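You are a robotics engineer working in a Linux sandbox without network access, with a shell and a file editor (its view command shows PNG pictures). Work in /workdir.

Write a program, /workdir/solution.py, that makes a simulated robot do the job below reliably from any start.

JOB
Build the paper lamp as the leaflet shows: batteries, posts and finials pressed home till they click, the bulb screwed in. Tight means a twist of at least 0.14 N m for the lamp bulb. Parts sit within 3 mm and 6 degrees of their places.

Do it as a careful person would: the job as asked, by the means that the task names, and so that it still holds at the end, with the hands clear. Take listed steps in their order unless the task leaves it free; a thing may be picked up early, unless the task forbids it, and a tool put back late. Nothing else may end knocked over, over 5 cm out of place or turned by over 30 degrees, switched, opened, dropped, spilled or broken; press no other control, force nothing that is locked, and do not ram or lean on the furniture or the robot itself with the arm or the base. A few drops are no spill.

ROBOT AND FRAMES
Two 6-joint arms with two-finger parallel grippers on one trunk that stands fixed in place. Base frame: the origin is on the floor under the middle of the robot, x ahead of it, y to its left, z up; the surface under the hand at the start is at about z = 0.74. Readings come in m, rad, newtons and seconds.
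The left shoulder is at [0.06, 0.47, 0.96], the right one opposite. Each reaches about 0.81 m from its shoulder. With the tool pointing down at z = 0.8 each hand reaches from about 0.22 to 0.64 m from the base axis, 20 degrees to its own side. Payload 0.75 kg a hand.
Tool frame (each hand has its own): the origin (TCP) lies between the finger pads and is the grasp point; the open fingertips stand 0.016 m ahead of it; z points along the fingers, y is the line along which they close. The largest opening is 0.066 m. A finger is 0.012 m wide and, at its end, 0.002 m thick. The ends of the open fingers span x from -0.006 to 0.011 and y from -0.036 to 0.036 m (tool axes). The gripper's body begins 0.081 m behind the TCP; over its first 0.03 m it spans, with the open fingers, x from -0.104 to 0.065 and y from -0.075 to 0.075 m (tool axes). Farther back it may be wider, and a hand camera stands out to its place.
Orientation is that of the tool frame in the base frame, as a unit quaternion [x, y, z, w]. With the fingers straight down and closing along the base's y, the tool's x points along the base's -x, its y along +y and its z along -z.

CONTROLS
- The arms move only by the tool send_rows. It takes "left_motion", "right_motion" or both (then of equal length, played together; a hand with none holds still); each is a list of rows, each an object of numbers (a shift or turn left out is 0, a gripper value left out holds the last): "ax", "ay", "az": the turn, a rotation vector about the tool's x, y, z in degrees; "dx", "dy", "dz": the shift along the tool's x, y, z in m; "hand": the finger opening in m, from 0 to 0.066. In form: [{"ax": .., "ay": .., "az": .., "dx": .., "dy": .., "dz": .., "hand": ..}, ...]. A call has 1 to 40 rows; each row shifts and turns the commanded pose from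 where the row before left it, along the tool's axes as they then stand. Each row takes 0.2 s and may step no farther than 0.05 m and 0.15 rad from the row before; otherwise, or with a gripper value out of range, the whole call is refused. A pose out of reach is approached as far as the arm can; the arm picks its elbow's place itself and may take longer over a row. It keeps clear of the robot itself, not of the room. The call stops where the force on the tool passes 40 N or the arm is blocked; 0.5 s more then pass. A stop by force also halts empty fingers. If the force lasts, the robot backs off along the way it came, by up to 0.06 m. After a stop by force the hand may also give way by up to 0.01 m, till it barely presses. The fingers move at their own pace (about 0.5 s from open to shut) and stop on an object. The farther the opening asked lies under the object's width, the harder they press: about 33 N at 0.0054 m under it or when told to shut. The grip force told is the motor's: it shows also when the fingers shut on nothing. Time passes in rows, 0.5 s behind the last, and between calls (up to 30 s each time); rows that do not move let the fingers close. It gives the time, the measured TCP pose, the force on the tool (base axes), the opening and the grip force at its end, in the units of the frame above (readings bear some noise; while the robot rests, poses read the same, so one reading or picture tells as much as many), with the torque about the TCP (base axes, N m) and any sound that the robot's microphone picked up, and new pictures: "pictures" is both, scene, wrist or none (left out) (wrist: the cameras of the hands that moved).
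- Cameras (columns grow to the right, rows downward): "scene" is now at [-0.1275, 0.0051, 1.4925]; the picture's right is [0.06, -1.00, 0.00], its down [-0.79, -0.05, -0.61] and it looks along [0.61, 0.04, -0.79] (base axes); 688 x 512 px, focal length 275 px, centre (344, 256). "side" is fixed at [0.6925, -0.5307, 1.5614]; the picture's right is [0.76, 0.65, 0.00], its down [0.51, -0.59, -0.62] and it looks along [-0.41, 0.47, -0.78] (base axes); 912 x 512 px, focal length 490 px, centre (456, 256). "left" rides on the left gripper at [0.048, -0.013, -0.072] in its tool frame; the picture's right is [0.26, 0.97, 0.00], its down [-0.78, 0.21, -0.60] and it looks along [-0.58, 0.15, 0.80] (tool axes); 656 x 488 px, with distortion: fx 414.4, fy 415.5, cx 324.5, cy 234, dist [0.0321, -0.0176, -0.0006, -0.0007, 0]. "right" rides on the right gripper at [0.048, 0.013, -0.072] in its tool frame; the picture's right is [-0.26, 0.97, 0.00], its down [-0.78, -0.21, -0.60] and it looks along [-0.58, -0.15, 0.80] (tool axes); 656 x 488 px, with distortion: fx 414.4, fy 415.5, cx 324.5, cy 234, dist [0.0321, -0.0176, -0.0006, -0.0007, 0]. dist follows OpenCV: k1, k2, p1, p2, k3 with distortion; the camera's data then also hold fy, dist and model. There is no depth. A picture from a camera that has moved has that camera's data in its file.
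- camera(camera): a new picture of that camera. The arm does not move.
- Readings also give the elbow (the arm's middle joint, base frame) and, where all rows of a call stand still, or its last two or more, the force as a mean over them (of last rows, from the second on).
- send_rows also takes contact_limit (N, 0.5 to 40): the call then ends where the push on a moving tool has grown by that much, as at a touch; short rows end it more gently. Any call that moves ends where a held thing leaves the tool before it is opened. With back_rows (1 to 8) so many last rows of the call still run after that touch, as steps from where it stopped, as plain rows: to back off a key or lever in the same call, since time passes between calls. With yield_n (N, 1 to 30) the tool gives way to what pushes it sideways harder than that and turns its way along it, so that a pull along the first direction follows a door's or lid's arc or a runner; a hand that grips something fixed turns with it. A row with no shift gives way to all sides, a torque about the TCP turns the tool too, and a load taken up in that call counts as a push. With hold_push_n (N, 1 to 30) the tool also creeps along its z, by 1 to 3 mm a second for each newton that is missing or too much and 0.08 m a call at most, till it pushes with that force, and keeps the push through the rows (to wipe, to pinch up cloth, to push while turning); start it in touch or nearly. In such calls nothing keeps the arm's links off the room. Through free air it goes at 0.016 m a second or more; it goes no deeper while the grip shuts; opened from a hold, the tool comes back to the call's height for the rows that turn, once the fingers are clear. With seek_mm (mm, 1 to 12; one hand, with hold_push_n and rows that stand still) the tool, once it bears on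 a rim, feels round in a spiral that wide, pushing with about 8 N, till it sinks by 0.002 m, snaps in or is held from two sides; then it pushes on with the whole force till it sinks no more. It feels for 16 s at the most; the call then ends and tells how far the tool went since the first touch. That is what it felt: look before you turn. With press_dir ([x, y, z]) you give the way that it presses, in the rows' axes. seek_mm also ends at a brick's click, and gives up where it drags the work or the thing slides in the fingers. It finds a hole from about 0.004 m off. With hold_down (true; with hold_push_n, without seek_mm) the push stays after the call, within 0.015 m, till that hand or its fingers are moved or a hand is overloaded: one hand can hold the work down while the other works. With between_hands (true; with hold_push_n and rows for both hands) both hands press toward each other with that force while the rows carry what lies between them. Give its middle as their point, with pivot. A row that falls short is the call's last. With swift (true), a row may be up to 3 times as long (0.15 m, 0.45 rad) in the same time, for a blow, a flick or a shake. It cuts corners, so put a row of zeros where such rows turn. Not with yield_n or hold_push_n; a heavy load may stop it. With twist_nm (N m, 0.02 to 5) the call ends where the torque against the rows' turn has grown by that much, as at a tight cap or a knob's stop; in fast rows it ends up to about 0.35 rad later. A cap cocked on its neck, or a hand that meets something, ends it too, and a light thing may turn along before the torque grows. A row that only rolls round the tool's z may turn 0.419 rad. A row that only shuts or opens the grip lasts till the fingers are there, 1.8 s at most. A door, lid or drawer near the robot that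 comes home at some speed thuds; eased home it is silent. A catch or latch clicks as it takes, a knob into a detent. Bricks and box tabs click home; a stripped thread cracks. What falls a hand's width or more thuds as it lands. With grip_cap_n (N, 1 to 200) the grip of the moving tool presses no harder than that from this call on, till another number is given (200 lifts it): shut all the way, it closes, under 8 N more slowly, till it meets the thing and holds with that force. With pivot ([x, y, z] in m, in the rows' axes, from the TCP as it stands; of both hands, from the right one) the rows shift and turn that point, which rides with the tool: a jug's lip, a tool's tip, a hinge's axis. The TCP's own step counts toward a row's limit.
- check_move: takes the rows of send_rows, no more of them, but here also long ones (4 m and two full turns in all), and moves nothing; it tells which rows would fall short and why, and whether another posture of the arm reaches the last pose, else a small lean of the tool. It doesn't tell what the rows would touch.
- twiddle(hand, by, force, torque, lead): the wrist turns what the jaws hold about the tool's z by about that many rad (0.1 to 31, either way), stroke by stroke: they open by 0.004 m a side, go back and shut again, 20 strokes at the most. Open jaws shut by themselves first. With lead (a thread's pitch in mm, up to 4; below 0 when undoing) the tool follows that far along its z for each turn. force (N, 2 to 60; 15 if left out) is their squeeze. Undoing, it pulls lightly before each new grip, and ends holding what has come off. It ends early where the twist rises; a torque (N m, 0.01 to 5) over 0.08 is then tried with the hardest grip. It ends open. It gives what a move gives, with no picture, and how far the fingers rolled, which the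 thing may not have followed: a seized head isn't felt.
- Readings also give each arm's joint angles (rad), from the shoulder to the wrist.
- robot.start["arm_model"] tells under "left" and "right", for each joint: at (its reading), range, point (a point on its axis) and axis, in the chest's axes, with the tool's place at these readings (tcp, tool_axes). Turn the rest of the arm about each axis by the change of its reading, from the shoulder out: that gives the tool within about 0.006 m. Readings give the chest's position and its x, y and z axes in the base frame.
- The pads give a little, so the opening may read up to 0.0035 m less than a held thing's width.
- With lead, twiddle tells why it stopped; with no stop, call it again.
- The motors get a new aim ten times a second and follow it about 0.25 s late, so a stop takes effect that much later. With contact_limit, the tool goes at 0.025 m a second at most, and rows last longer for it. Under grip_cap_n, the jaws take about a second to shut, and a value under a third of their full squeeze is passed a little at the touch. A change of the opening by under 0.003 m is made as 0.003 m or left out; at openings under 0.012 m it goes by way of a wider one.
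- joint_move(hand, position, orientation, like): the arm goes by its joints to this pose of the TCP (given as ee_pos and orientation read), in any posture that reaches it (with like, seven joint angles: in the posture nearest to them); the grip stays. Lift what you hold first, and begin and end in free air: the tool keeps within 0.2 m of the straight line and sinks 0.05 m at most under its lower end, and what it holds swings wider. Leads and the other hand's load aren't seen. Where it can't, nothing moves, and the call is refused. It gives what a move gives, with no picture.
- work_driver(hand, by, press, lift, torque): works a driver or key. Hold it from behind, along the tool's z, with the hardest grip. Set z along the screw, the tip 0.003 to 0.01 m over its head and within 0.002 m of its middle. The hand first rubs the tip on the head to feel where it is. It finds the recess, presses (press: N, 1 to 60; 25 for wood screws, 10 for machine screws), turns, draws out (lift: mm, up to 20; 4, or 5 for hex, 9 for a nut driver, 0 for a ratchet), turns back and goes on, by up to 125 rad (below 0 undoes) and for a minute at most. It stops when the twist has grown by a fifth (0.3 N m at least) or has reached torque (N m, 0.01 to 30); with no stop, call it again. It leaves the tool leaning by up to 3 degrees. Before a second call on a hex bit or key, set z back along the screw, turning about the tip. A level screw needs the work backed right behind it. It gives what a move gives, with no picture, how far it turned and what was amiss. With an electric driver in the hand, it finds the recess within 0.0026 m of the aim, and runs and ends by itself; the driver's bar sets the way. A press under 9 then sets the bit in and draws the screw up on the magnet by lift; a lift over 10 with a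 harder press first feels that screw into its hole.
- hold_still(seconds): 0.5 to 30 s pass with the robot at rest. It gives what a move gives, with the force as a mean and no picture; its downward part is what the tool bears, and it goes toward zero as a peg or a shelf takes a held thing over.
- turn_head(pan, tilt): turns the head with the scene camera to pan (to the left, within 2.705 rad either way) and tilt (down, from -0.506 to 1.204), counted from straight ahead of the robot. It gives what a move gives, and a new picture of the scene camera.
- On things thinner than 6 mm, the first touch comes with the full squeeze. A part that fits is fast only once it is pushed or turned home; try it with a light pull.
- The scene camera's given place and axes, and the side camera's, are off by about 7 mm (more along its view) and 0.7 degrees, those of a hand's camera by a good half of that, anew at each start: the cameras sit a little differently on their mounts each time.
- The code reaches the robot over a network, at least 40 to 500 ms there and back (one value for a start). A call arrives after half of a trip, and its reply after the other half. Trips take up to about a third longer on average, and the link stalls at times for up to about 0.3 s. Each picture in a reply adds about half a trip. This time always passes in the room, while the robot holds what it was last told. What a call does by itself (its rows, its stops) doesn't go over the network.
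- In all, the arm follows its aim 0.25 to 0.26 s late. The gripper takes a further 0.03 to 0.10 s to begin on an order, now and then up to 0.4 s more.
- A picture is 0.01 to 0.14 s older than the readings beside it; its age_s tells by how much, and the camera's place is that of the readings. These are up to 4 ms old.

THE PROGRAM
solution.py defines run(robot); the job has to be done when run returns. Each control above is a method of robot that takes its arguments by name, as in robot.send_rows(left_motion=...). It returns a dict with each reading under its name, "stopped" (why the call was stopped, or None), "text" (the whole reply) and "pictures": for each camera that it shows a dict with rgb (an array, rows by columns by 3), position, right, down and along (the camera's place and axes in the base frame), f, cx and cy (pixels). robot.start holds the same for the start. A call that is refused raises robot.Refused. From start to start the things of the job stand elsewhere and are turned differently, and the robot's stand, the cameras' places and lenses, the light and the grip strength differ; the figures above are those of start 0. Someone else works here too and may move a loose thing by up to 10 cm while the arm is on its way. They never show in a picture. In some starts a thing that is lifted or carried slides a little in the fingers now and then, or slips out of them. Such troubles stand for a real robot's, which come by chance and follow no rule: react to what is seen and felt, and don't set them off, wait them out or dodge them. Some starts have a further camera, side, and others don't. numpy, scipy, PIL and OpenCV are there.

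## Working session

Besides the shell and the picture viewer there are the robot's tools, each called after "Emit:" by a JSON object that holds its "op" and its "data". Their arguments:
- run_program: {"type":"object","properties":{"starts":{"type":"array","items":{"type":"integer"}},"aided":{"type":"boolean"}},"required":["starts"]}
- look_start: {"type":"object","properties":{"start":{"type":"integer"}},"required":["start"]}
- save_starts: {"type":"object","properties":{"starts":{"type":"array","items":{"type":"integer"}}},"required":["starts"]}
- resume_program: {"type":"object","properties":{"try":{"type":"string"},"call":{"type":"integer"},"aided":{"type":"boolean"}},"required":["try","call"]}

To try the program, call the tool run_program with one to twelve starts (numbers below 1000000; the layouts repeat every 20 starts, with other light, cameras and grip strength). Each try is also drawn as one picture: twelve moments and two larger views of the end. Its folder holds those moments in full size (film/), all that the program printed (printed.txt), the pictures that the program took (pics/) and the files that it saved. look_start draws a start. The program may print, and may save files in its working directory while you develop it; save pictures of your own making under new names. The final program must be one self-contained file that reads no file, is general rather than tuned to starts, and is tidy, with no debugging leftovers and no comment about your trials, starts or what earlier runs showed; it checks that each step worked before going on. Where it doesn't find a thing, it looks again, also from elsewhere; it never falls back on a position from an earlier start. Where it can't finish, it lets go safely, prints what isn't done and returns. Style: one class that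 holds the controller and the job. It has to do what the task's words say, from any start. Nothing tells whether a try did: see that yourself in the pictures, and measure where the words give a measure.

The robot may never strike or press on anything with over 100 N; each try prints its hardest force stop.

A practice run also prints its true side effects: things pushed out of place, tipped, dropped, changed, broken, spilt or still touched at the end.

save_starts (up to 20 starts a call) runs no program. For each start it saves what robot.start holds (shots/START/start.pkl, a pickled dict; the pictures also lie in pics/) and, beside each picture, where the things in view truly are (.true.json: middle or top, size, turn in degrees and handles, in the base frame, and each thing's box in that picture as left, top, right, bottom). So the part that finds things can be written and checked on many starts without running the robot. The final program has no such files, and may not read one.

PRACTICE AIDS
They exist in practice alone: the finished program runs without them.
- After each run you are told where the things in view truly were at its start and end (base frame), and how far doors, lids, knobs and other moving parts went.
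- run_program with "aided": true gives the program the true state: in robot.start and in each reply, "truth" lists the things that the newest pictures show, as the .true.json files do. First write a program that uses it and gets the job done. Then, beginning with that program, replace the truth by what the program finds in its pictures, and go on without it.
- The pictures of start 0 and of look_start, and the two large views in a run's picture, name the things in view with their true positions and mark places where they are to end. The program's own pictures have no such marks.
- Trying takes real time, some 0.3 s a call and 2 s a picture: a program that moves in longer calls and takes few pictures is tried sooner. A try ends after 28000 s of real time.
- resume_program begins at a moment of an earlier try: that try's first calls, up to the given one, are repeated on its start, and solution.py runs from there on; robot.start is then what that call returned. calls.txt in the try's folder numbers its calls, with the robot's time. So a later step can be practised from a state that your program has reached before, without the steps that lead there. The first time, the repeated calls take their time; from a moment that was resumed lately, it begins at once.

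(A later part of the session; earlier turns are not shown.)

Emit:
{"op": "run_program", "data": {"starts": [0]}}

```text
start 0: the program ran to its end; ended at 44 s after 19 calls; force stops 0; side effects: none; picture: runs/003_start0/film.png
truly, at the start (base frame, m): paper panel middle [0.33, -0.148, 0.816], turned 0.0 degrees; paper panel middle [0.33, -0.208, 0.816], turned 0.0 degrees; paper panel middle [0.33, -0.268, 0.816], turned 0.0 degrees; paper panel middle [0.33, -0.328, 0.816], turned 0.0 degrees; top frame middle [0.49, 0.22, 0.767], turned -90.0 degrees; lamp roof middle [0.5, -0.19, 0.771], turned -90.0 degrees; lamp battery middle [0.3, 0.079, 0.756], turned -19.0 degrees; lamp battery middle [0.344, -0.008, 0.756], turned -82.0 degrees; lamp bulb middle [0.352, -0.09, 0.765], turned 142.0 degrees; corner post middle [0.335, 0.15, 0.837], turned -90.0 degrees; brass finial middle [0.443, -0.284, 0.759], turned 18.0 degrees; corner post middle [0.335, 0.215, 0.837], turned -90.0 degrees; brass finial middle [0.578, -0.193, 0.759], turned 75.0 degrees; corner post middle [0.335, 0.28, 0.837], turned -90.0 degrees; brass finial middle [0.411, -0.154, 0.759], turned -73.0 degrees; corner post middle [0.335, 0.345, 0.837], turned -90.0 degrees
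truly, at the end (base frame, m): paper panel middle [0.33, -0.148, 0.816], turned 0.0 degrees; paper panel middle [0.33, -0.208, 0.816], turned 0.0 degrees; paper panel middle [0.33, -0.268, 0.816], turned 0.0 degrees; paper panel middle [0.33, -0.328, 0.816], turned 0.0 degrees; top frame middle [0.49, 0.22, 0.767], turned -90.0 degrees; lamp roof middle [0.5, -0.19, 0.771], turned -90.0 degrees; lamp battery middle [0.3, 0.079, 0.756], turned -19.0 degrees; lamp battery middle [0.344, -0.008, 0.756], turned -82.0 degrees; lamp bulb middle [0.352, -0.09, 0.765], turned 142.0 degrees; corner post middle [0.335, 0.15, 0.837], turned -90.0 degrees; brass finial middle [0.443, -0.284, 0.759], turned 18.0 degrees; corner post middle [0.335, 0.215, 0.837], turned -90.0 degrees; brass finial middle [0.578, -0.193, 0.759], turned 75.0 degrees; corner post middle [0.335, 0.28, 0.837], turned -90.0 degrees; brass finial middle [0.411, -0.154, 0.759], turned -73.0 degrees; corner post middle [0.335, 0.345, 0.837], turned -90.0 degrees
9 real 2.43 cmd [0.472  0.0101 0.8985] err mm [-42.7 -58.6  36.2] rot err [  4.04 -15.97  -8.37] F [-7.0, -6.2, 1.4] None
right clock 17.5 real 2.61 cmd [ 0.45 -0.05  1.  ] err mm [-76.2 -58.5   6. ] rot err [  2.87 -14.72  -8.39] F [12.8, 15.6, 2.5] None
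right clock 20.0 real 4.07 cmd [ 0.463  -0.1823  0.886 ] err mm [-65.1 -51.   21.3] rot err [  4.57 -16.55  -8.76] F [1.4, 0.6, 5.1] None
right clock 22.7 real 2.47 cmd [ 0.45 -0.05  1.  ] err mm [-79.7 -62.6  14.5] rot err [  3.57 -15.3   -8.74] F [-4.7, -7.0, -5.3] None
right clock 25.4 real 3.46 cmd [ 0.3008 -0.01    0.885 ] err mm [-30.4 -32.1  -6.8] rot err [  4.08 -16.51  -8.67] F [-0.6, -2.5, 5.8] None
right clock 27.8 real 2.72 cmd [ 0.33 -0.1   1.  ] err mm [-77.9 -39.7 -24.9] rot err [  3.11 -15.41  -8.74] F [7.8, 13.7, -1.5] None
right clock 29.9 real 2.93 cmd [ 0.2757 -0.197   0.9585] err mm [-78.7 -29.1 -40.9] rot err [  3.34 -15.89  -8.66] F [5.2, 11.5, -0.5] None
right clock 32.4 real 2.0 cmd [ 0.33 -0.3   1.05] err mm [-119.5  -39.5  -39.7] rot err [  4.14 -15.54  -8.63] F [4.3, 7.4, -1.2] None
left clock 34.7 real 3.15 cmd [0.2889 0.216  0.966 ] err mm [0.6 0.8 7.2] rot err [-0.53 -0.51  0.3 ] F [1.2, -0.9, 6.3] None
left clock 37.4 real 3.71 cmd [0.3277 0.2056 0.9816] err mm [-0.7  0.9  1.9] rot err [-0.21 -0.11 -0.12] F [-15.7, 11.4, -4.1] None
left clock 40.0 real 2.57 cmd [0.45 0.22 1.  ] err mm [ -2.3  -0.2 -15.5] rot err [ 1.03  2.41 -0.23] F [-0.2, -1.6, -6.8] None
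left clock 42.3 real 3.98 cmd [0.4444 0.2022 0.9561] err mm [-0.4  0.2  2.5] rot err [-0.35 -0.13  0.23] F [-22.4, 13.6, -4.9] None
clock: 42.3
left_ee_pos: [0.444, 0.2024, 0.9586]
left_orientation: [0.126, 0.968, 0.025, -0.213]
left_force: [-22.4, 13.6, -4.9]
left_mean force: [-21.71, 13.19, -5.45]
left_wrist_torque: [-0.05, -0.3, 0.06]
left_grip_width: 0.066
left_grip_force: 0.2
left_joint angles: [0.555, 0.745, 0.0, 0.826, 0.14, 1.983, 0.325]
left_elbow: [0.2701, 0.34, 1.1399]
right_ee_pos: [0.2105, -0.3404, 1.0108]
right_orientation: [0.075, 0.987, 0.036, 0.136]
right_force: [4.0, 5.4, -0.7]
right_mean force: [3.78, 5.96, -0.93]
right_wrist_torque: [0.21, -0.06, 0.03]
right_grip_width: 0.066
right_grip_force: 0.0
right_joint angles: [0.897, -0.693, 0.0, 2.351, -0.192, 1.272, 1.086]
right_elbow: [-0.031, -0.5837, 1.2291]
left joints allow a turn about the tool's z of: [3.316, -2.618]
chest position: [0.0001, 0.0001, 0.9599]
chest axes: [[1.0, 0.0, 0.0], [0.0, 1.0, 0.0], [0.0, 0.0, 1.0]]
head pan, tilt: [0.063, 0.915]
```

```bash
cd /workdir/runs/003_start0; ls . pics film; head -40 printed.txt; cat calls.txt | cut -c1-300
```

```text
.:
calls.txt
film
film.png
pics
printed.txt
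solution.py

film:
00_0s.png
01_5s.png
02_11s.png
03_18s.png
04_23s.png
05_28s.png
06_28s.png
07_35s.png
08_40s.png
09_42s.png
10_44s.png
11_44s.png

pics:
000_left.json
000_left.png
000_right.json
000_right.png
000_scene.json
000_scene.png
000_side.json
000_side.png
002_right.json
002_right.png
004_right.json
004_right.png
005_right.json
005_right.png
006_right.json
006_right.png
008_right.json
008_right.png
009_right.json
009_right.png
012_right.json
012_right.png
015_right.json
015_right.png
018_right.json
018_right.png
020_left.json
020_left.png
022_left.json
022_left.png
025_left.json
025_left.png
025_scene.json
025_scene.png
026_scene.json
026_scene.png
['Refused', 'start']
left clock 2.0 real 1.84 cmd [0.32 0.25 1.08] err mm [ 2.2 -2.5 -4.7] rot err [0.23 0.57 0.23] F [11.2, -10.6, 4.4] None
clock: 2.0
left_ee_pos: [0.3222, 0.2475, 1.0753]
left_orientation: [-0.002, 1.0, 0.002, -0.005]
left_force: [11.2, -10.6, 4.4]
left_mean force: [11.0, -10.49, 4.66]
left_wrist_torque: [-0.14, -0.35, 0.04]
left_grip_width: 0.066
left_grip_force: 0.0
left_joint angles: [0.702, -0.042, 0.0, 1.569, 0.003, 1.627, 0.703]
left_elbow: [0.0962, 0.44, 1.2619]
right_ee_pos: [0.3172, -0.1579, 1.0531]
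right_orientation: [0.0, 1.0, -0.003, -0.004]
right_force: [3.7, 3.1, 3.0]
right_mean force: [3.39, 4.43, 3.37]
right_wrist_torque: [-0.23, 0.25, 0.01]
right_grip_width: 0.066
right_grip_force: 0.1
right_joint angles: [0.881, 0.159, 0.0, 1.391, 0.002, 1.6, 0.88]
right_elbow: [0.1281, -0.3879, 1.247]
left joints allow a turn about the tool's z of: [3.665, -2.269]
chest position: [0.0001, 0.0001, 0.9599]
chest axes: [[1.0, 0.0, 0.0], [0.0, 1.0, 0.0], [0.0, 0.0, 1.0]]
head pan, tilt: [0.063, 0.915]
right clock 5.3 real 4.65 cmd [ 0.5559 -0.0605  0.955 ] err mm [-1.3  3.2  3.9] rot err [0.2  0.21 0.15] F [-22.0, -20.0, -5.2] None
right clock 6.7 real 2.69 cmd [0.5841 0.0191 0.9406] err mm [-23.8 -70.6  16.2] rot err [ 0.21 -0.14 -9.15] F [-7.3, -7.0, 0.5] None
right clock 8.0 real 1.82 cmd [0.5956 0.0233 0.8799] err mm [-37.3 -74.   65.5] rot err [ 2.52 -8.79 -8.7 ] F [2.6, 2.3, 1.8] None
right clock 10.9 real 4.01 cmd [ 0.406  -0.0014  0.91  ] err mm [-38.  -47.7  23.6] rot err [ 1.03 -8.67 -8.31] F [11.7, 18.4, -0.7] None
right clock 13.0 real 3.2 cmd [ 0.4539 -0.001   0.846 ] err mm [-32.3 -52.6  49.5] rot err [ 2.59 -9.15 -8.42] F [-13.4, -14.4, 0.7] None
right clock 14.9 real 2.43 cmd [0.472  0.0101 0.8985] err mm [-42.7 -58.6  36.2] rot err [  4.04 -15.97  -8.37] F [-7.0, -6.2, 1.4] None
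right clock 17.5 real 2.61 cmd [ 0.45 -0.05  1.  ] err mm [-76.2 -58.5   6. ] rot err [  2.87 -14.72  -8.39] F [12.8, 15.6, 2.5] None
right clock 20.0 real 4.07 cmd [ 0.463  -0.1823  0.886 ] err mm [-65.1 -51.   21.3] rot err [  4.57 -16.55  -8.76] F [1.4, 0.6, 5.1] None
right clock 22.7 real 2.47 cmd [ 0.45 -0.05  1.  ] err mm [-79.7 -62.6  14.5] rot err [  3.57 -15.3   -8.74] F [-4.7, -7.0, -5.3] None
right clock 25.4 real 3.46 cmd [ 0.3008 -0.01    0.885 ] err mm [-30.4 -32.1  -6.8] rot err [  4.08 -16.51  -8.67] F [-0.6, -2.5, 5.8] None
right clock 27.8 real 2.72 cmd [ 0.33 -0.1   1.  ] err mm [-77.9 -39.7 -24.9] rot err [  3.11 -15.41  -8.74] F [7.8, 13.7, -1.5] None
right clock 29.9 real 2.93 cmd [ 0.2757 -0.197   0.9585] err mm [-78.7 -29.1 -40.9] rot err [  3.34 -15.89  -8.66] F [5.2, 11.5, -0.5] None
right clock 32.4 real 2.0 cmd [ 0.33 -0.3   1.05] err mm [-119.5  -39.5  -39.7] rot err [  4.14 -15.54  -8.63] F [4.3, 7.4, -1.2] None
left clock 34.7 real 3.15 cmd [0.2889 0.216  0.966 ] err mm [0.6 0.8 7.2] rot err [-0.53 -0.51  0.3 ] F [1.2, -0.9, 6.3] None
left clock 37.4 real 3.71 cmd [0.3277 0.2056 0.9816] err mm [-0.7  0.9  1.9] rot err [-0.21 -0.11 -0.12] F [-15.7, 11.4, -4.1] None
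1 2.0 s send_rows
2 5.3 s send_rows
3 6.7 s send_rows
4 8.0 s send_rows
5 10.9 s send_rows
6 13.0 s send_rows
7 14.9 s send_rows
8 17.5 s send_rows
9 20.0 s send_rows
10 22.7 s send_rows
11 25.4 s send_rows
12 27.8 s send_rows
13 29.9 s send_rows
14 32.4 s send_rows
15 34.7 s send_rows
16 37.4 s send_rows
17 40.0 s send_rows
18 42.3 s send_rows
19 44.1 s turn_head
```

View /workdir/runs/003_start0/film.png

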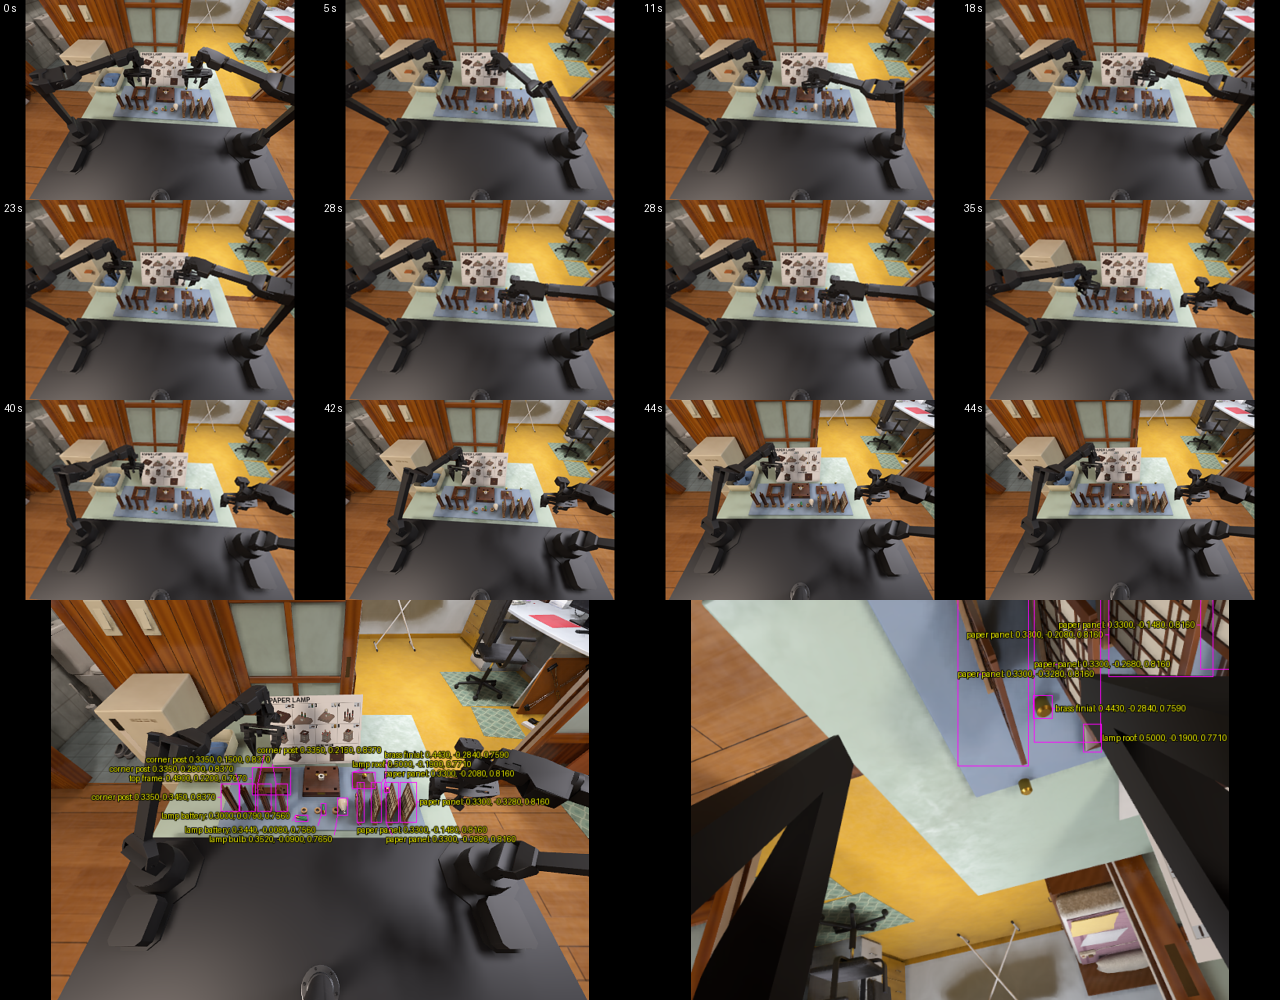

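```bash
cd /workdir; cat > tools/tile.py <<'E'
import sys,cv2,numpy as np,os
# tile.py out cols scale rot files...
out=sys.argv[1];cols=int(sys.argv[2]);s=float(sys.argv[3]);rot=int(sys.argv[4])
ims=[]
for f in sys.argv[5:]:
    im=cv2.imread(f)
    if rot and ('left' in os.path.basename(f) or 'right' in os.path.basename(f)): im=im[::-1,::-1].copy()
    im=cv2.resize(im,None,fx=s,fy=s,interpolation=cv2.INTER_CUBIC if s>1 else cv2.INTER_AREA)
    cv2.putText(im,os.path.basename(f)[:-4],(5,18),0,0.6,(0,255,255),2); ims.append(im)
H=max(i.shape[0] for i in ims);W=max(i.shape[1] for i in ims)
ims=[cv2.copyMakeBorder(i,0,H-i.shape[0],0,W-i.shape[1],0) for i in ims]
while len(ims)%cols: ims.append(np.zeros_like(ims[0]))
cv2.imwrite(out,np.vstack([np.hstack(ims[i:i+cols]) for i in range(0,len(ims),cols)]))
E
P=runs/003_start0/pics
python3 tools/tile.py v/a.png 1 2.2 1 $P/002_right.png
python3 tools/tile.py v/b.png 2 1.3 1 $P/005_right.png $P/006_right.png $P/008_right.png $P/009_right.png
python3 tools/tile.py v/c.png 2 1.3 1 $P/012_right.png $P/015_right.png $P/020_left.png $P/022_left.png
```

```text
(no output)
```

View /workdir/v/a.png

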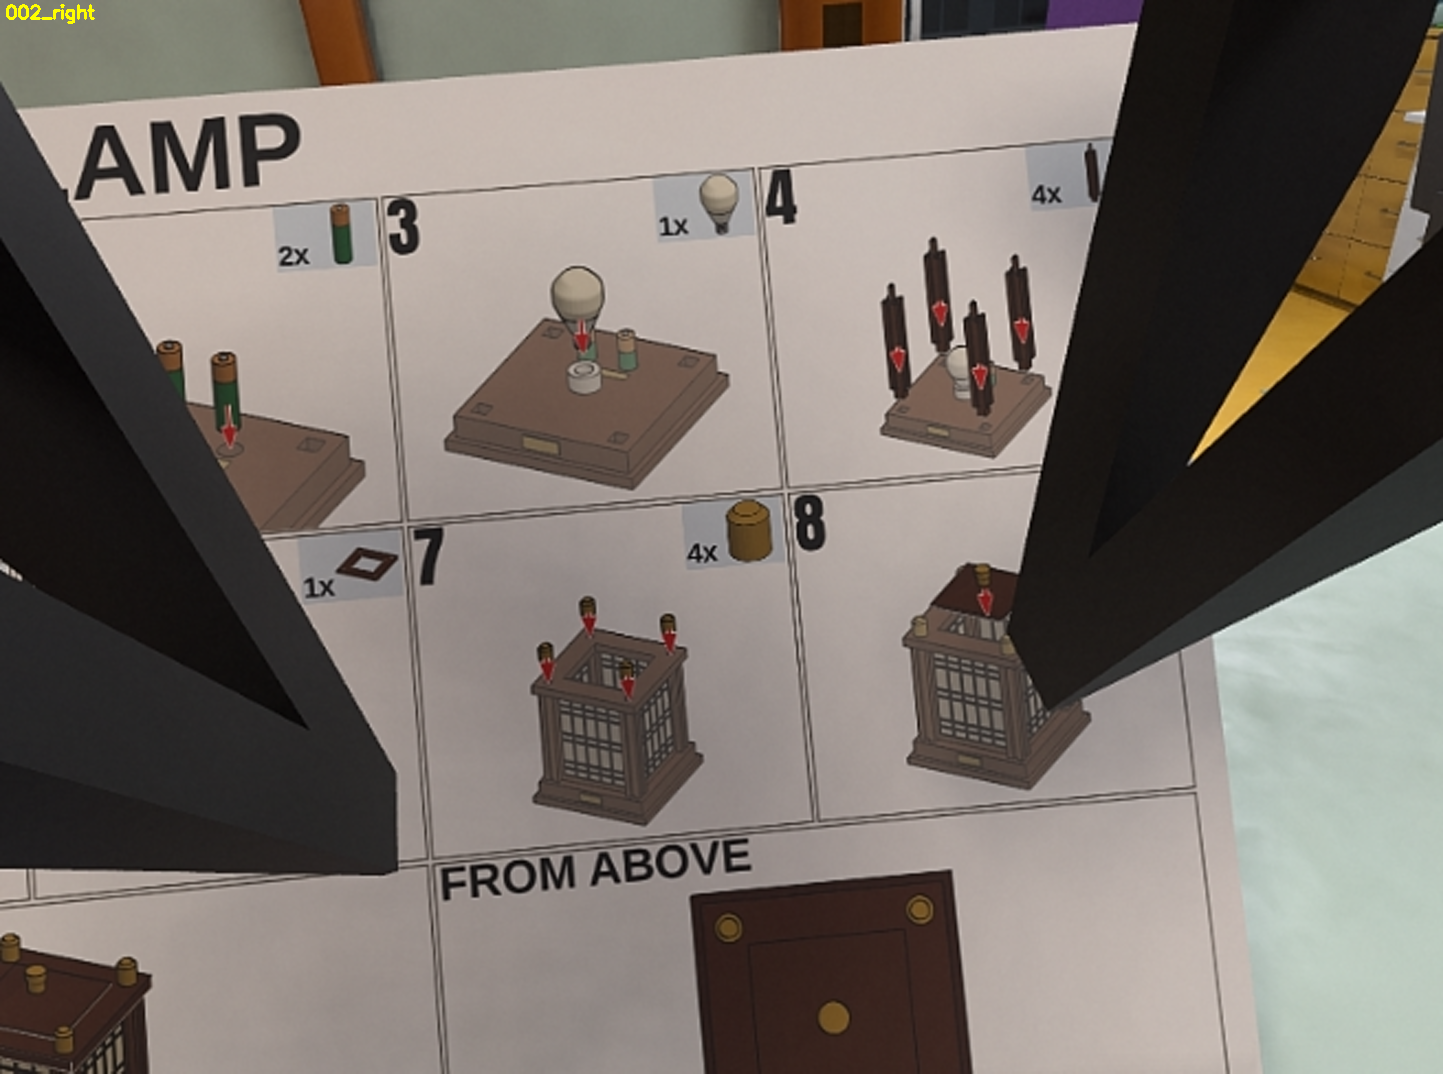

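View /workdir/v/b.png

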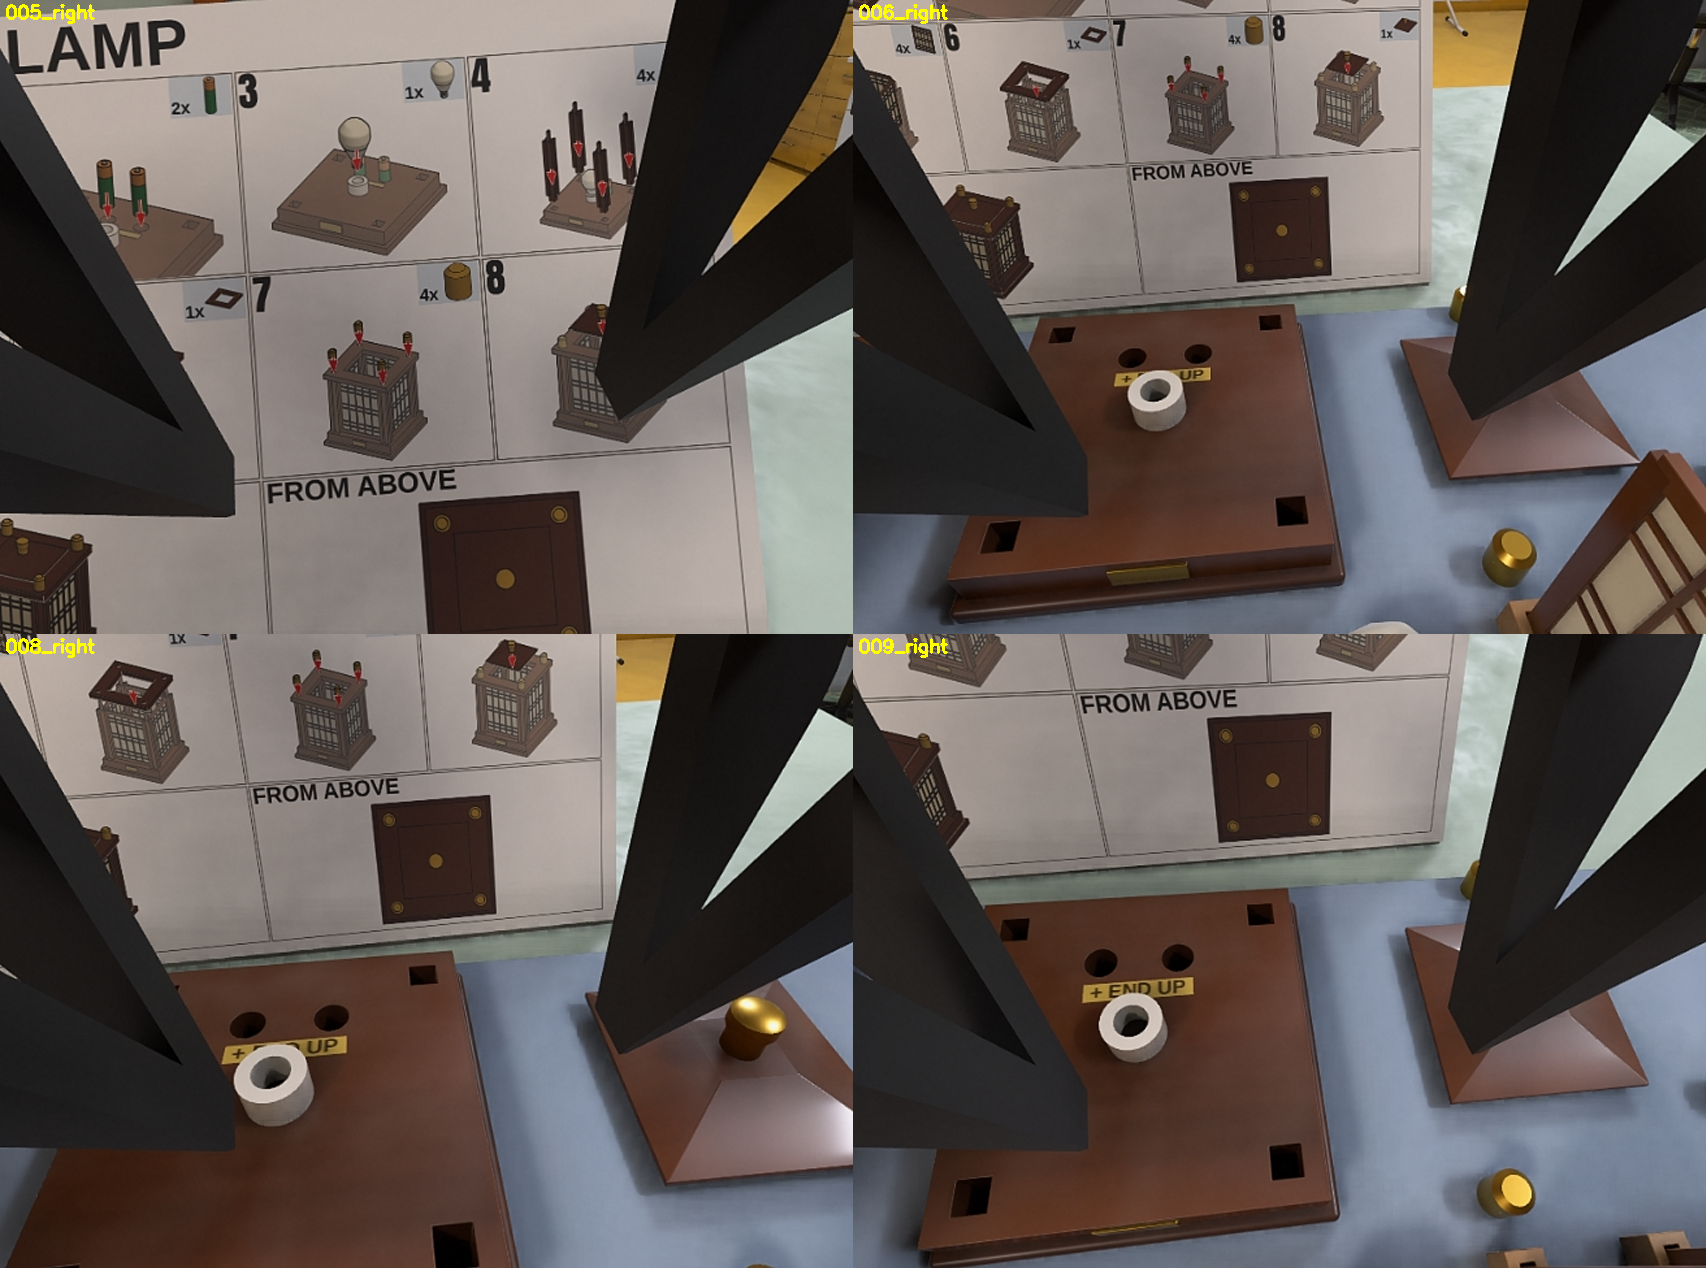

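View /workdir/v/c.png

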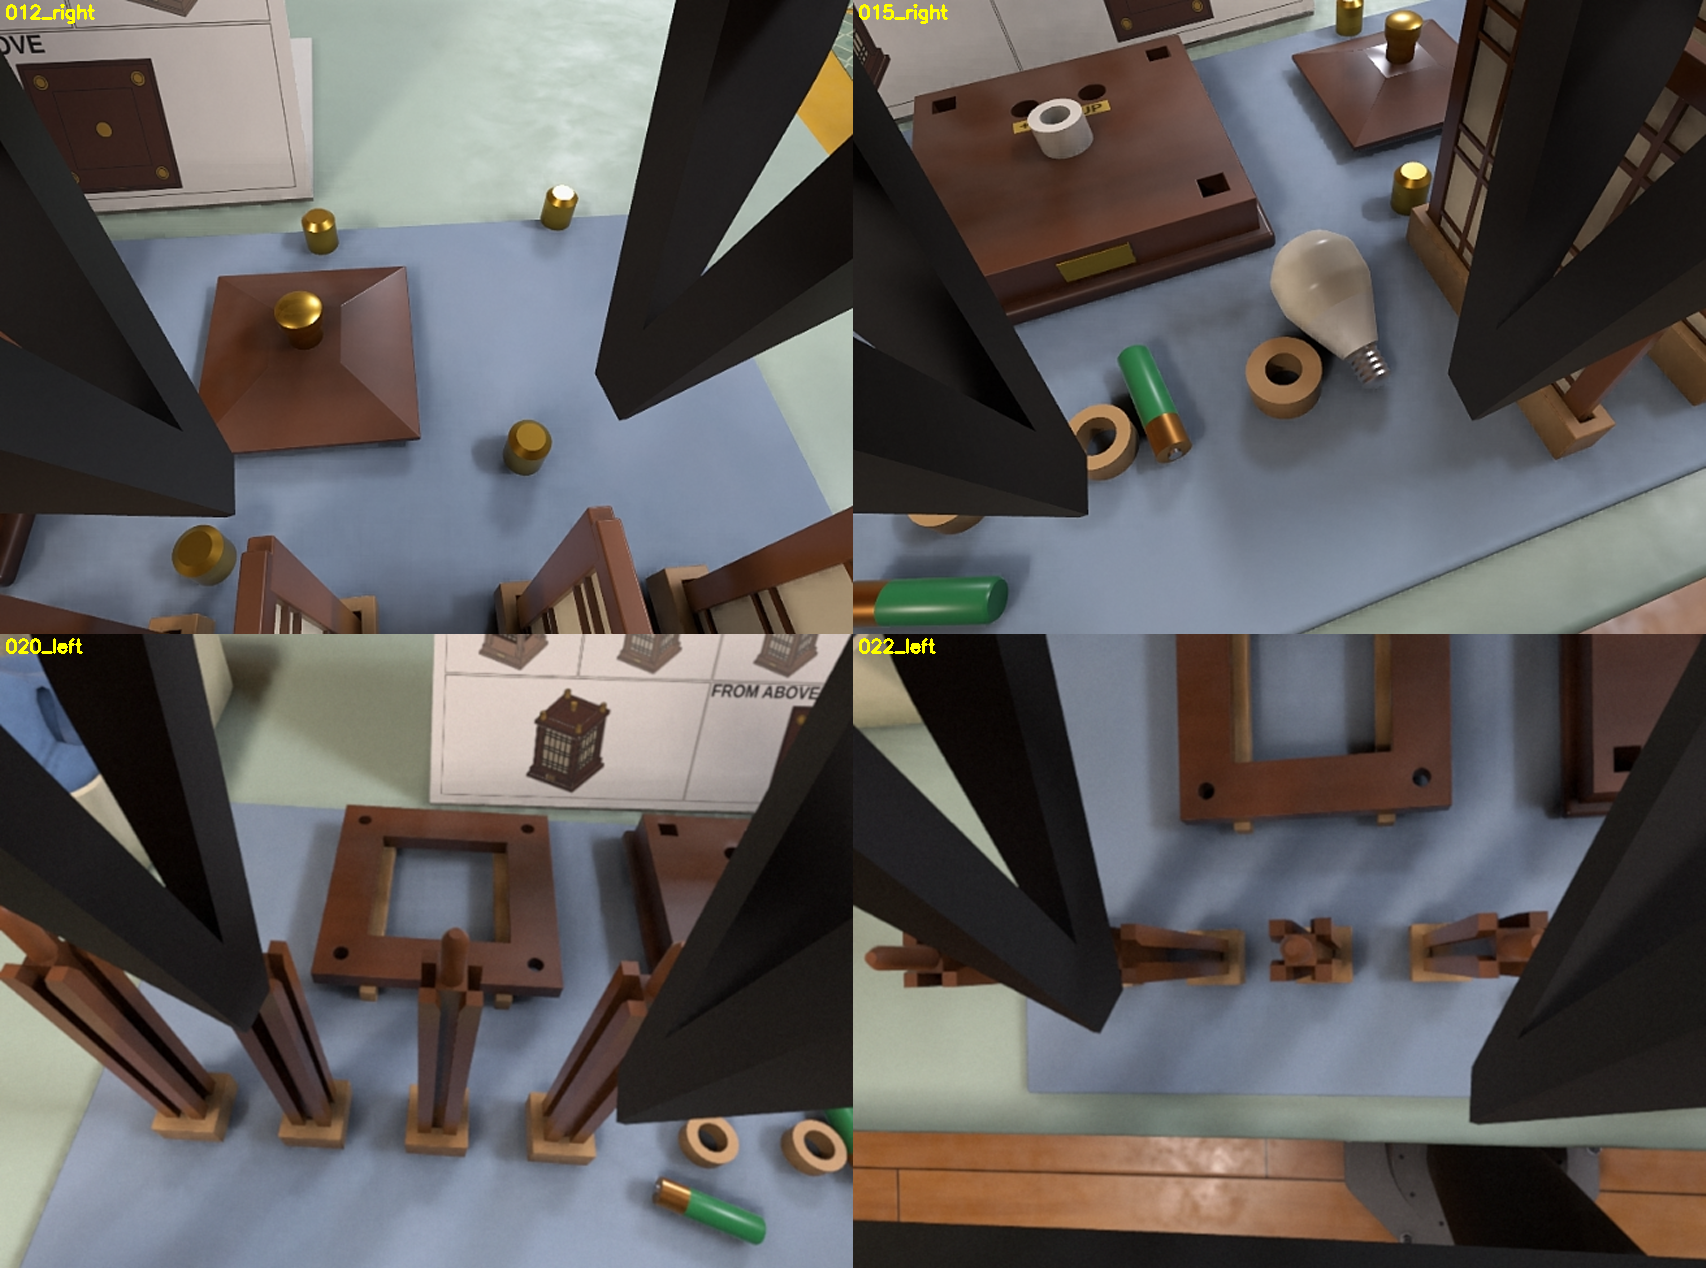

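```bash
cd /workdir; mkdir -p src; cat > src/kin.py <<'E'
import numpy as np
from scipy.spatial.transform import Rotation as Rot

HANDS = ('left', 'right')
SIDE = {'left': -1.0, 'right': 1.0}
SHOULDER = {'left': np.array([0.06, 0.47, 0.96]), 'right': np.array([0.06, -0.47, 0.96])}
UPPER, UPPER_TILT, FORE, TOOL = np.hypot(0.3, 0.06), np.arctan2(0.06, 0.3), 0.3, 0.1997
Q_LOW = np.array([-3.05, -1.81, 0.035, -3.05, -1.83, -3.05])
Q_HIGH = np.array([3.05, 1.22, 3.10, 3.05, 2.19, 3.05])
DOWN = np.diag([-1.0, 1.0, -1.0])
def rx(a):
    c, s = np.cos(a), np.sin(a)
    return np.array([[1, 0, 0], [0, c, -s], [0, s, c]])
def ry(a):
    c, s = np.cos(a), np.sin(a)
    return np.array([[c, 0, s], [0, 1, 0], [-s, 0, c]])
def rz(a):
    c, s = np.cos(a), np.sin(a)
    return np.array([[c, -s, 0], [s, c, 0], [0, 0, 1]])
def expm(v): return Rot.from_rotvec(v).as_matrix()
def logm(R): return Rot.from_matrix(R).as_rotvec()
def pose(R, p):
    T = np.eye(4); T[:3, :3] = R; T[:3, 3] = p
    return T
def chain(h, q):
    s = SIDE[h]
    R1 = rz(s*q[0]); R2 = R1 @ ry(q[1]); R3 = R2 @ ry(q[2]); R4 = R3 @ rz(s*q[3]); R5 = R4 @ ry(q[4]); R6 = R5 @ rz(s*q[5])
    sh = SHOULDER[h]; el = sh + R2 @ [0.06, 0, 0.3]; wr = el + FORE*R3[:, 2]
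    T = pose(R6, wr + TOOL*R6[:, 2])
    pts = np.array([sh, sh, el, wr, wr, wr])
    axes = np.array([s*R1[:, 2], R1[:, 1], R1[:, 1], s*R3[:, 2], R4[:, 1], s*R6[:, 2]])
    return T, pts, axes
def fk(h, q): return chain(h, q)[0]
def jac(h, q):
    T, pts, axes = chain(h, q)
    return np.vstack([np.cross(axes, T[:3, 3]-pts).T, axes.T])
def ik(h, T, flip=False):
    s = SIDE[h]
    w = T[:3, 3] - TOOL*T[:3, 2] - SHOULDER[h]
    az = np.arctan2(w[1], w[0]); r = np.hypot(w[0], w[1]); d = np.hypot(r, w[2])
    c = (d*d - UPPER**2 - FORE**2)/(2*UPPER*FORE)
    if abs(c) > 1: return None
    bend = np.arccos(c)
    q2 = np.arctan2(r, w[2]) - np.arctan2(FORE*np.sin(bend), UPPER+FORE*c) - UPPER_TILT
    q3 = bend + UPPER_TILT
    M = (rz(az) @ ry(q2+q3)).T @ T[:3, :3]
    k = -1.0 if flip else 1.0
    return np.array([s*az, q2, q3, s*np.arctan2(k*M[1, 2], k*M[0, 2]), k*np.arccos(np.clip(M[2, 2], -1, 1)), s*np.arctan2(k*M[2, 1], -k*M[2, 0])])
def ori(yaw=0, pitch=0, roll=0):
    return rz(np.radians(yaw)) @ ry(-np.radians(pitch)) @ DOWN @ rz(np.radians(roll))
E
cat > /tmp/t.py <<'E'
import sys; sys.path.insert(0,'src')
from kin import *
import pickle
np.set_printoptions(precision=4,suppress=True,linewidth=200)
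for s in range(0,20,3):
    st=pickle.load(open(f'shots/{s}/start.pkl','rb'))
    for h in HANDS:
        m=st['arm_model'][h]; q=np.delete(m['at'],2)
        T=fk(h,q)
        Tm=pose(Rot.from_quat(st[h+'_orientation']).as_matrix(),st[h+'_ee_pos'])
        p=st['pictures'][h]; C=pose(np.array([p['right'],p['down'],p['along']]).T,p['position'])
        X=np.linalg.inv(T)@C
        print(h,(T[:3,3]-Tm[:3,3])*1e3,np.degrees(logm(T[:3,:3].T@Tm[:3,:3])),np.abs(ik(h,T)-q).max().round(6),X[:3,3],np.degrees(logm(X[:3,:3])),p['cx'],p['cy'],p['dist'][0])
E
python3 /tmp/t.py
```

```text
left [ 0.1539 -0.3243 -0.0148] [ 0.0459 -0.1094 -0.0227] 0.0 [ 0.0472 -0.0126 -0.0722] [-31.1528 -23.9917  72.2921] 324.5 234.0 0.0321
right [ 0.1711  0.5448 -0.1515] [-0.0503  0.0556  0.0911] 0.0 [ 0.0483  0.0134 -0.0729] [-25.6865 -33.4231 100.7321] 324.5 234.0 0.0321
left [-0.0948 -0.1643 -0.1874] [-0.0256 -0.0763  0.0329] 0.0 [ 0.0493 -0.0127 -0.0723] [-31.1322 -24.0747  72.3232] 324.5 234.0 0.0321
right [ 0.4387  0.3839 -0.1128] [ 0.0368 -0.1098  0.118 ] 0.0 [ 0.0491  0.0118 -0.0728] [-25.6492 -33.4905 100.7636] 324.5 234.0 0.0321
left [ 0.4889 -0.4509 -0.0741] [ 0.0499 -0.0907  0.0018] 0.0 [ 0.0476 -0.0133 -0.0721] [-31.2292 -24.0194  72.3591] 324.5 234.0 0.0321
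right [ 0.2506  0.2272 -0.3564] [ 0.008  -0.103   0.0152] 0.0 [ 0.0478  0.0133 -0.073 ] [-25.7439 -33.4186 100.8063] 324.5 234.0 0.0321
left [-0.0003 -0.1298 -0.2479] [ 0.0137 -0.0578 -0.0643] 0.0 [ 0.0496 -0.0125 -0.0723] [-31.173  -24.0363  72.4398] 324.5 234.0 0.0321
right [0.42   0.511  0.1049] [-0.0022 -0.0832  0.0743] 0.0 [ 0.0492  0.0116 -0.073 ] [-25.7044 -33.4374 100.8783] 324.5 234.0 0.0321
left [-0.038  -0.248   0.0351] [ 0.026  -0.14   -0.0598] 0.0 [ 0.0471 -0.0127 -0.0722] [-31.2936 -23.9458  72.4859] 324.5 234.0 0.0321
right [ 0.4933  0.384  -0.    ] [ 0.0901 -0.091   0.1204] 0.0 [ 0.0482  0.0133 -0.0729] [-25.7493 -33.3091 100.9527] 324.5 234.0 0.0321
left [ 0.1342 -0.1815 -0.3554] [-0.0007 -0.0513 -0.0455] 0.0 [ 0.0475 -0.0135 -0.0723] [-31.1528 -23.9269  72.4205] 324.5 234.0 0.0321
right [ 0.3984  0.5358 -0.0346] [ 0.0312 -0.0888  0.0129] 0.0 [ 0.048   0.0133 -0.0729] [-25.6414 -33.34   100.8818] 324.5 234.0 0.0321
left [ 0.1741 -0.3143 -0.2086] [0.0408 0.0604 0.0285] 0.0 [ 0.0483 -0.0138 -0.0723] [-31.1865 -24.0686  72.5109] 324.5 234.0 0.0321
right [ 0.4401  0.5551 -0.0978] [-0.0451 -0.0976  0.1139] 0.0 [ 0.0476  0.0125 -0.0728] [-25.7314 -33.4977 100.9589] 324.5 234.0 0.0321
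```

```bash
cd /workdir; cat > src/dev.py <<'E'
import time, pickle, os
CAMP={'left':np.array([0.048,-0.013,-0.072]),'right':np.array([0.048,0.013,-0.072])}
CAMA={'left':np.array([-0.58,0.15,0.80]),'right':np.array([-0.58,-0.15,0.80])}
np.set_printoptions(precision=4,suppress=True,linewidth=200)
class X:
    def __init__(s,robot):
        s.r=robot; s.last=robot.start; s.log=[]
        s.cmd={h:s.meas(h) for h in HANDS}
    def meas(s,h): return pose(Rot.from_quat(s.last[h+'_orientation']).as_matrix(),s.last[h+'_ee_pos'])
    def rec(s,h,r,tag,t=0):
        s.last=r
        e={k:v for k,v in r.items() if k!='pictures'}
        e['pictures']={c:{k:(v if k!='rgb' else v) for k,v in p.items()} for c,p in r.get('pictures',{}).items()}
        e.update(h=h,tag=tag,cmd={k:v.copy() for k,v in s.cmd.items()},real=t); s.log.append(e)
    def save(s):
        with open('log.pkl','wb') as f: pickle.dump(s.log,f)
    def go(s,h,T,pic='none',hand=None,tag='',still=0,step=0.04,**kw):
        q=ik(h,T)
        if q is None or q[2]<0.45 or (q<Q_LOW+.05).any() or (q>Q_HIGH-.05).any():
            print('unreachable',tag,q); return None
        T0=s.cmd[h]; R0=T0[:3,:3]; dp=T[:3,3]-T0[:3,3]
        rv=logm(R0.T@T[:3,:3])
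        n=max(1,int(np.ceil(max(np.linalg.norm(dp)/step,np.linalg.norm(rv)/0.14))))
        rows=[];Rc=R0
        for i in range(n):
            d=Rc.T@dp/n; a=np.degrees(rv/n)
            row=dict(dx=d[0],dy=d[1],dz=d[2],ax=a[0],ay=a[1],az=a[2])
            if hand is not None: row['hand']=hand
            rows.append({k:float(v) for k,v in row.items()}); Rc=Rc@expm(rv/n)
        rows+= [{}]*still
        t=time.time()
        r=s.r.send_rows(**{h+'_motion':rows},pictures=pic,**kw)
        s.cmd[h]=T.copy(); s.rec(h,r,tag,time.time()-t)
        M=s.meas(h)
        print(tag,h,'clock',r['clock'],'real',round(time.time()-t,2),'err mm',((M[:3,3]-T[:3,3])*1000).round(1),'rot',np.degrees(logm(M[:3,:3]@T[:3,:3].T)).round(2),'F',r[h+'_force'],r['stopped'])
        return r
    def look(s,h,target,dist,R,**kw):
        p=np.array(target)-R@(CAMP[h]+dist*CAMA[h])
        return s.go(h,pose(R,p),pic='wrist',**kw)
E
cat > src/exp1.py <<'E'
def run(robot):
    x=X(robot)
    print(os.getcwd(),os.cpu_count(),os.path.exists('/workdir/src/kin.py'))
    t=time.time(); a=np.random.rand(1000,1000); a@a; print('matmul',time.time()-t)
    t=time.time(); sum(i*i for i in range(3000000)); print('py',time.time()-t)
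    rng=np.random.default_rng(1)
    x.go('left',pose(ori(-20,10),[0.35,0.3,1.1]))
    h='right'
    T=pose(ori(40,15),[0.42,-0.1,1.02]); x.go(h,T)
    r=robot.hold_still(seconds=2); x.rec(h,r,'hold'); print(x.meas(h)[:3,3]-T[:3,3])
    for ax in (2,0):
        for k,n in ((-1,8),(1,10)):
            for i in range(n):
                T=T.copy(); T[ax,3]+=k*0.002; x.go(h,T,tag='step')
    for i in range(25):
        D=pose(expm(rng.normal(size=3)*0.15)@ori(40,15),np.array([0.40,-0.14,1.03])+rng.normal(size=3)*0.03); x.go(h,D,tag='rand',still=2*(i%2))
    print(robot.check_move(right_motion=[dict(dx=-0.02)]*20)['text'])
    x.save()
E
cat src/kin.py src/dev.py src/exp1.py > solution.py
```

```text
(no output)
```

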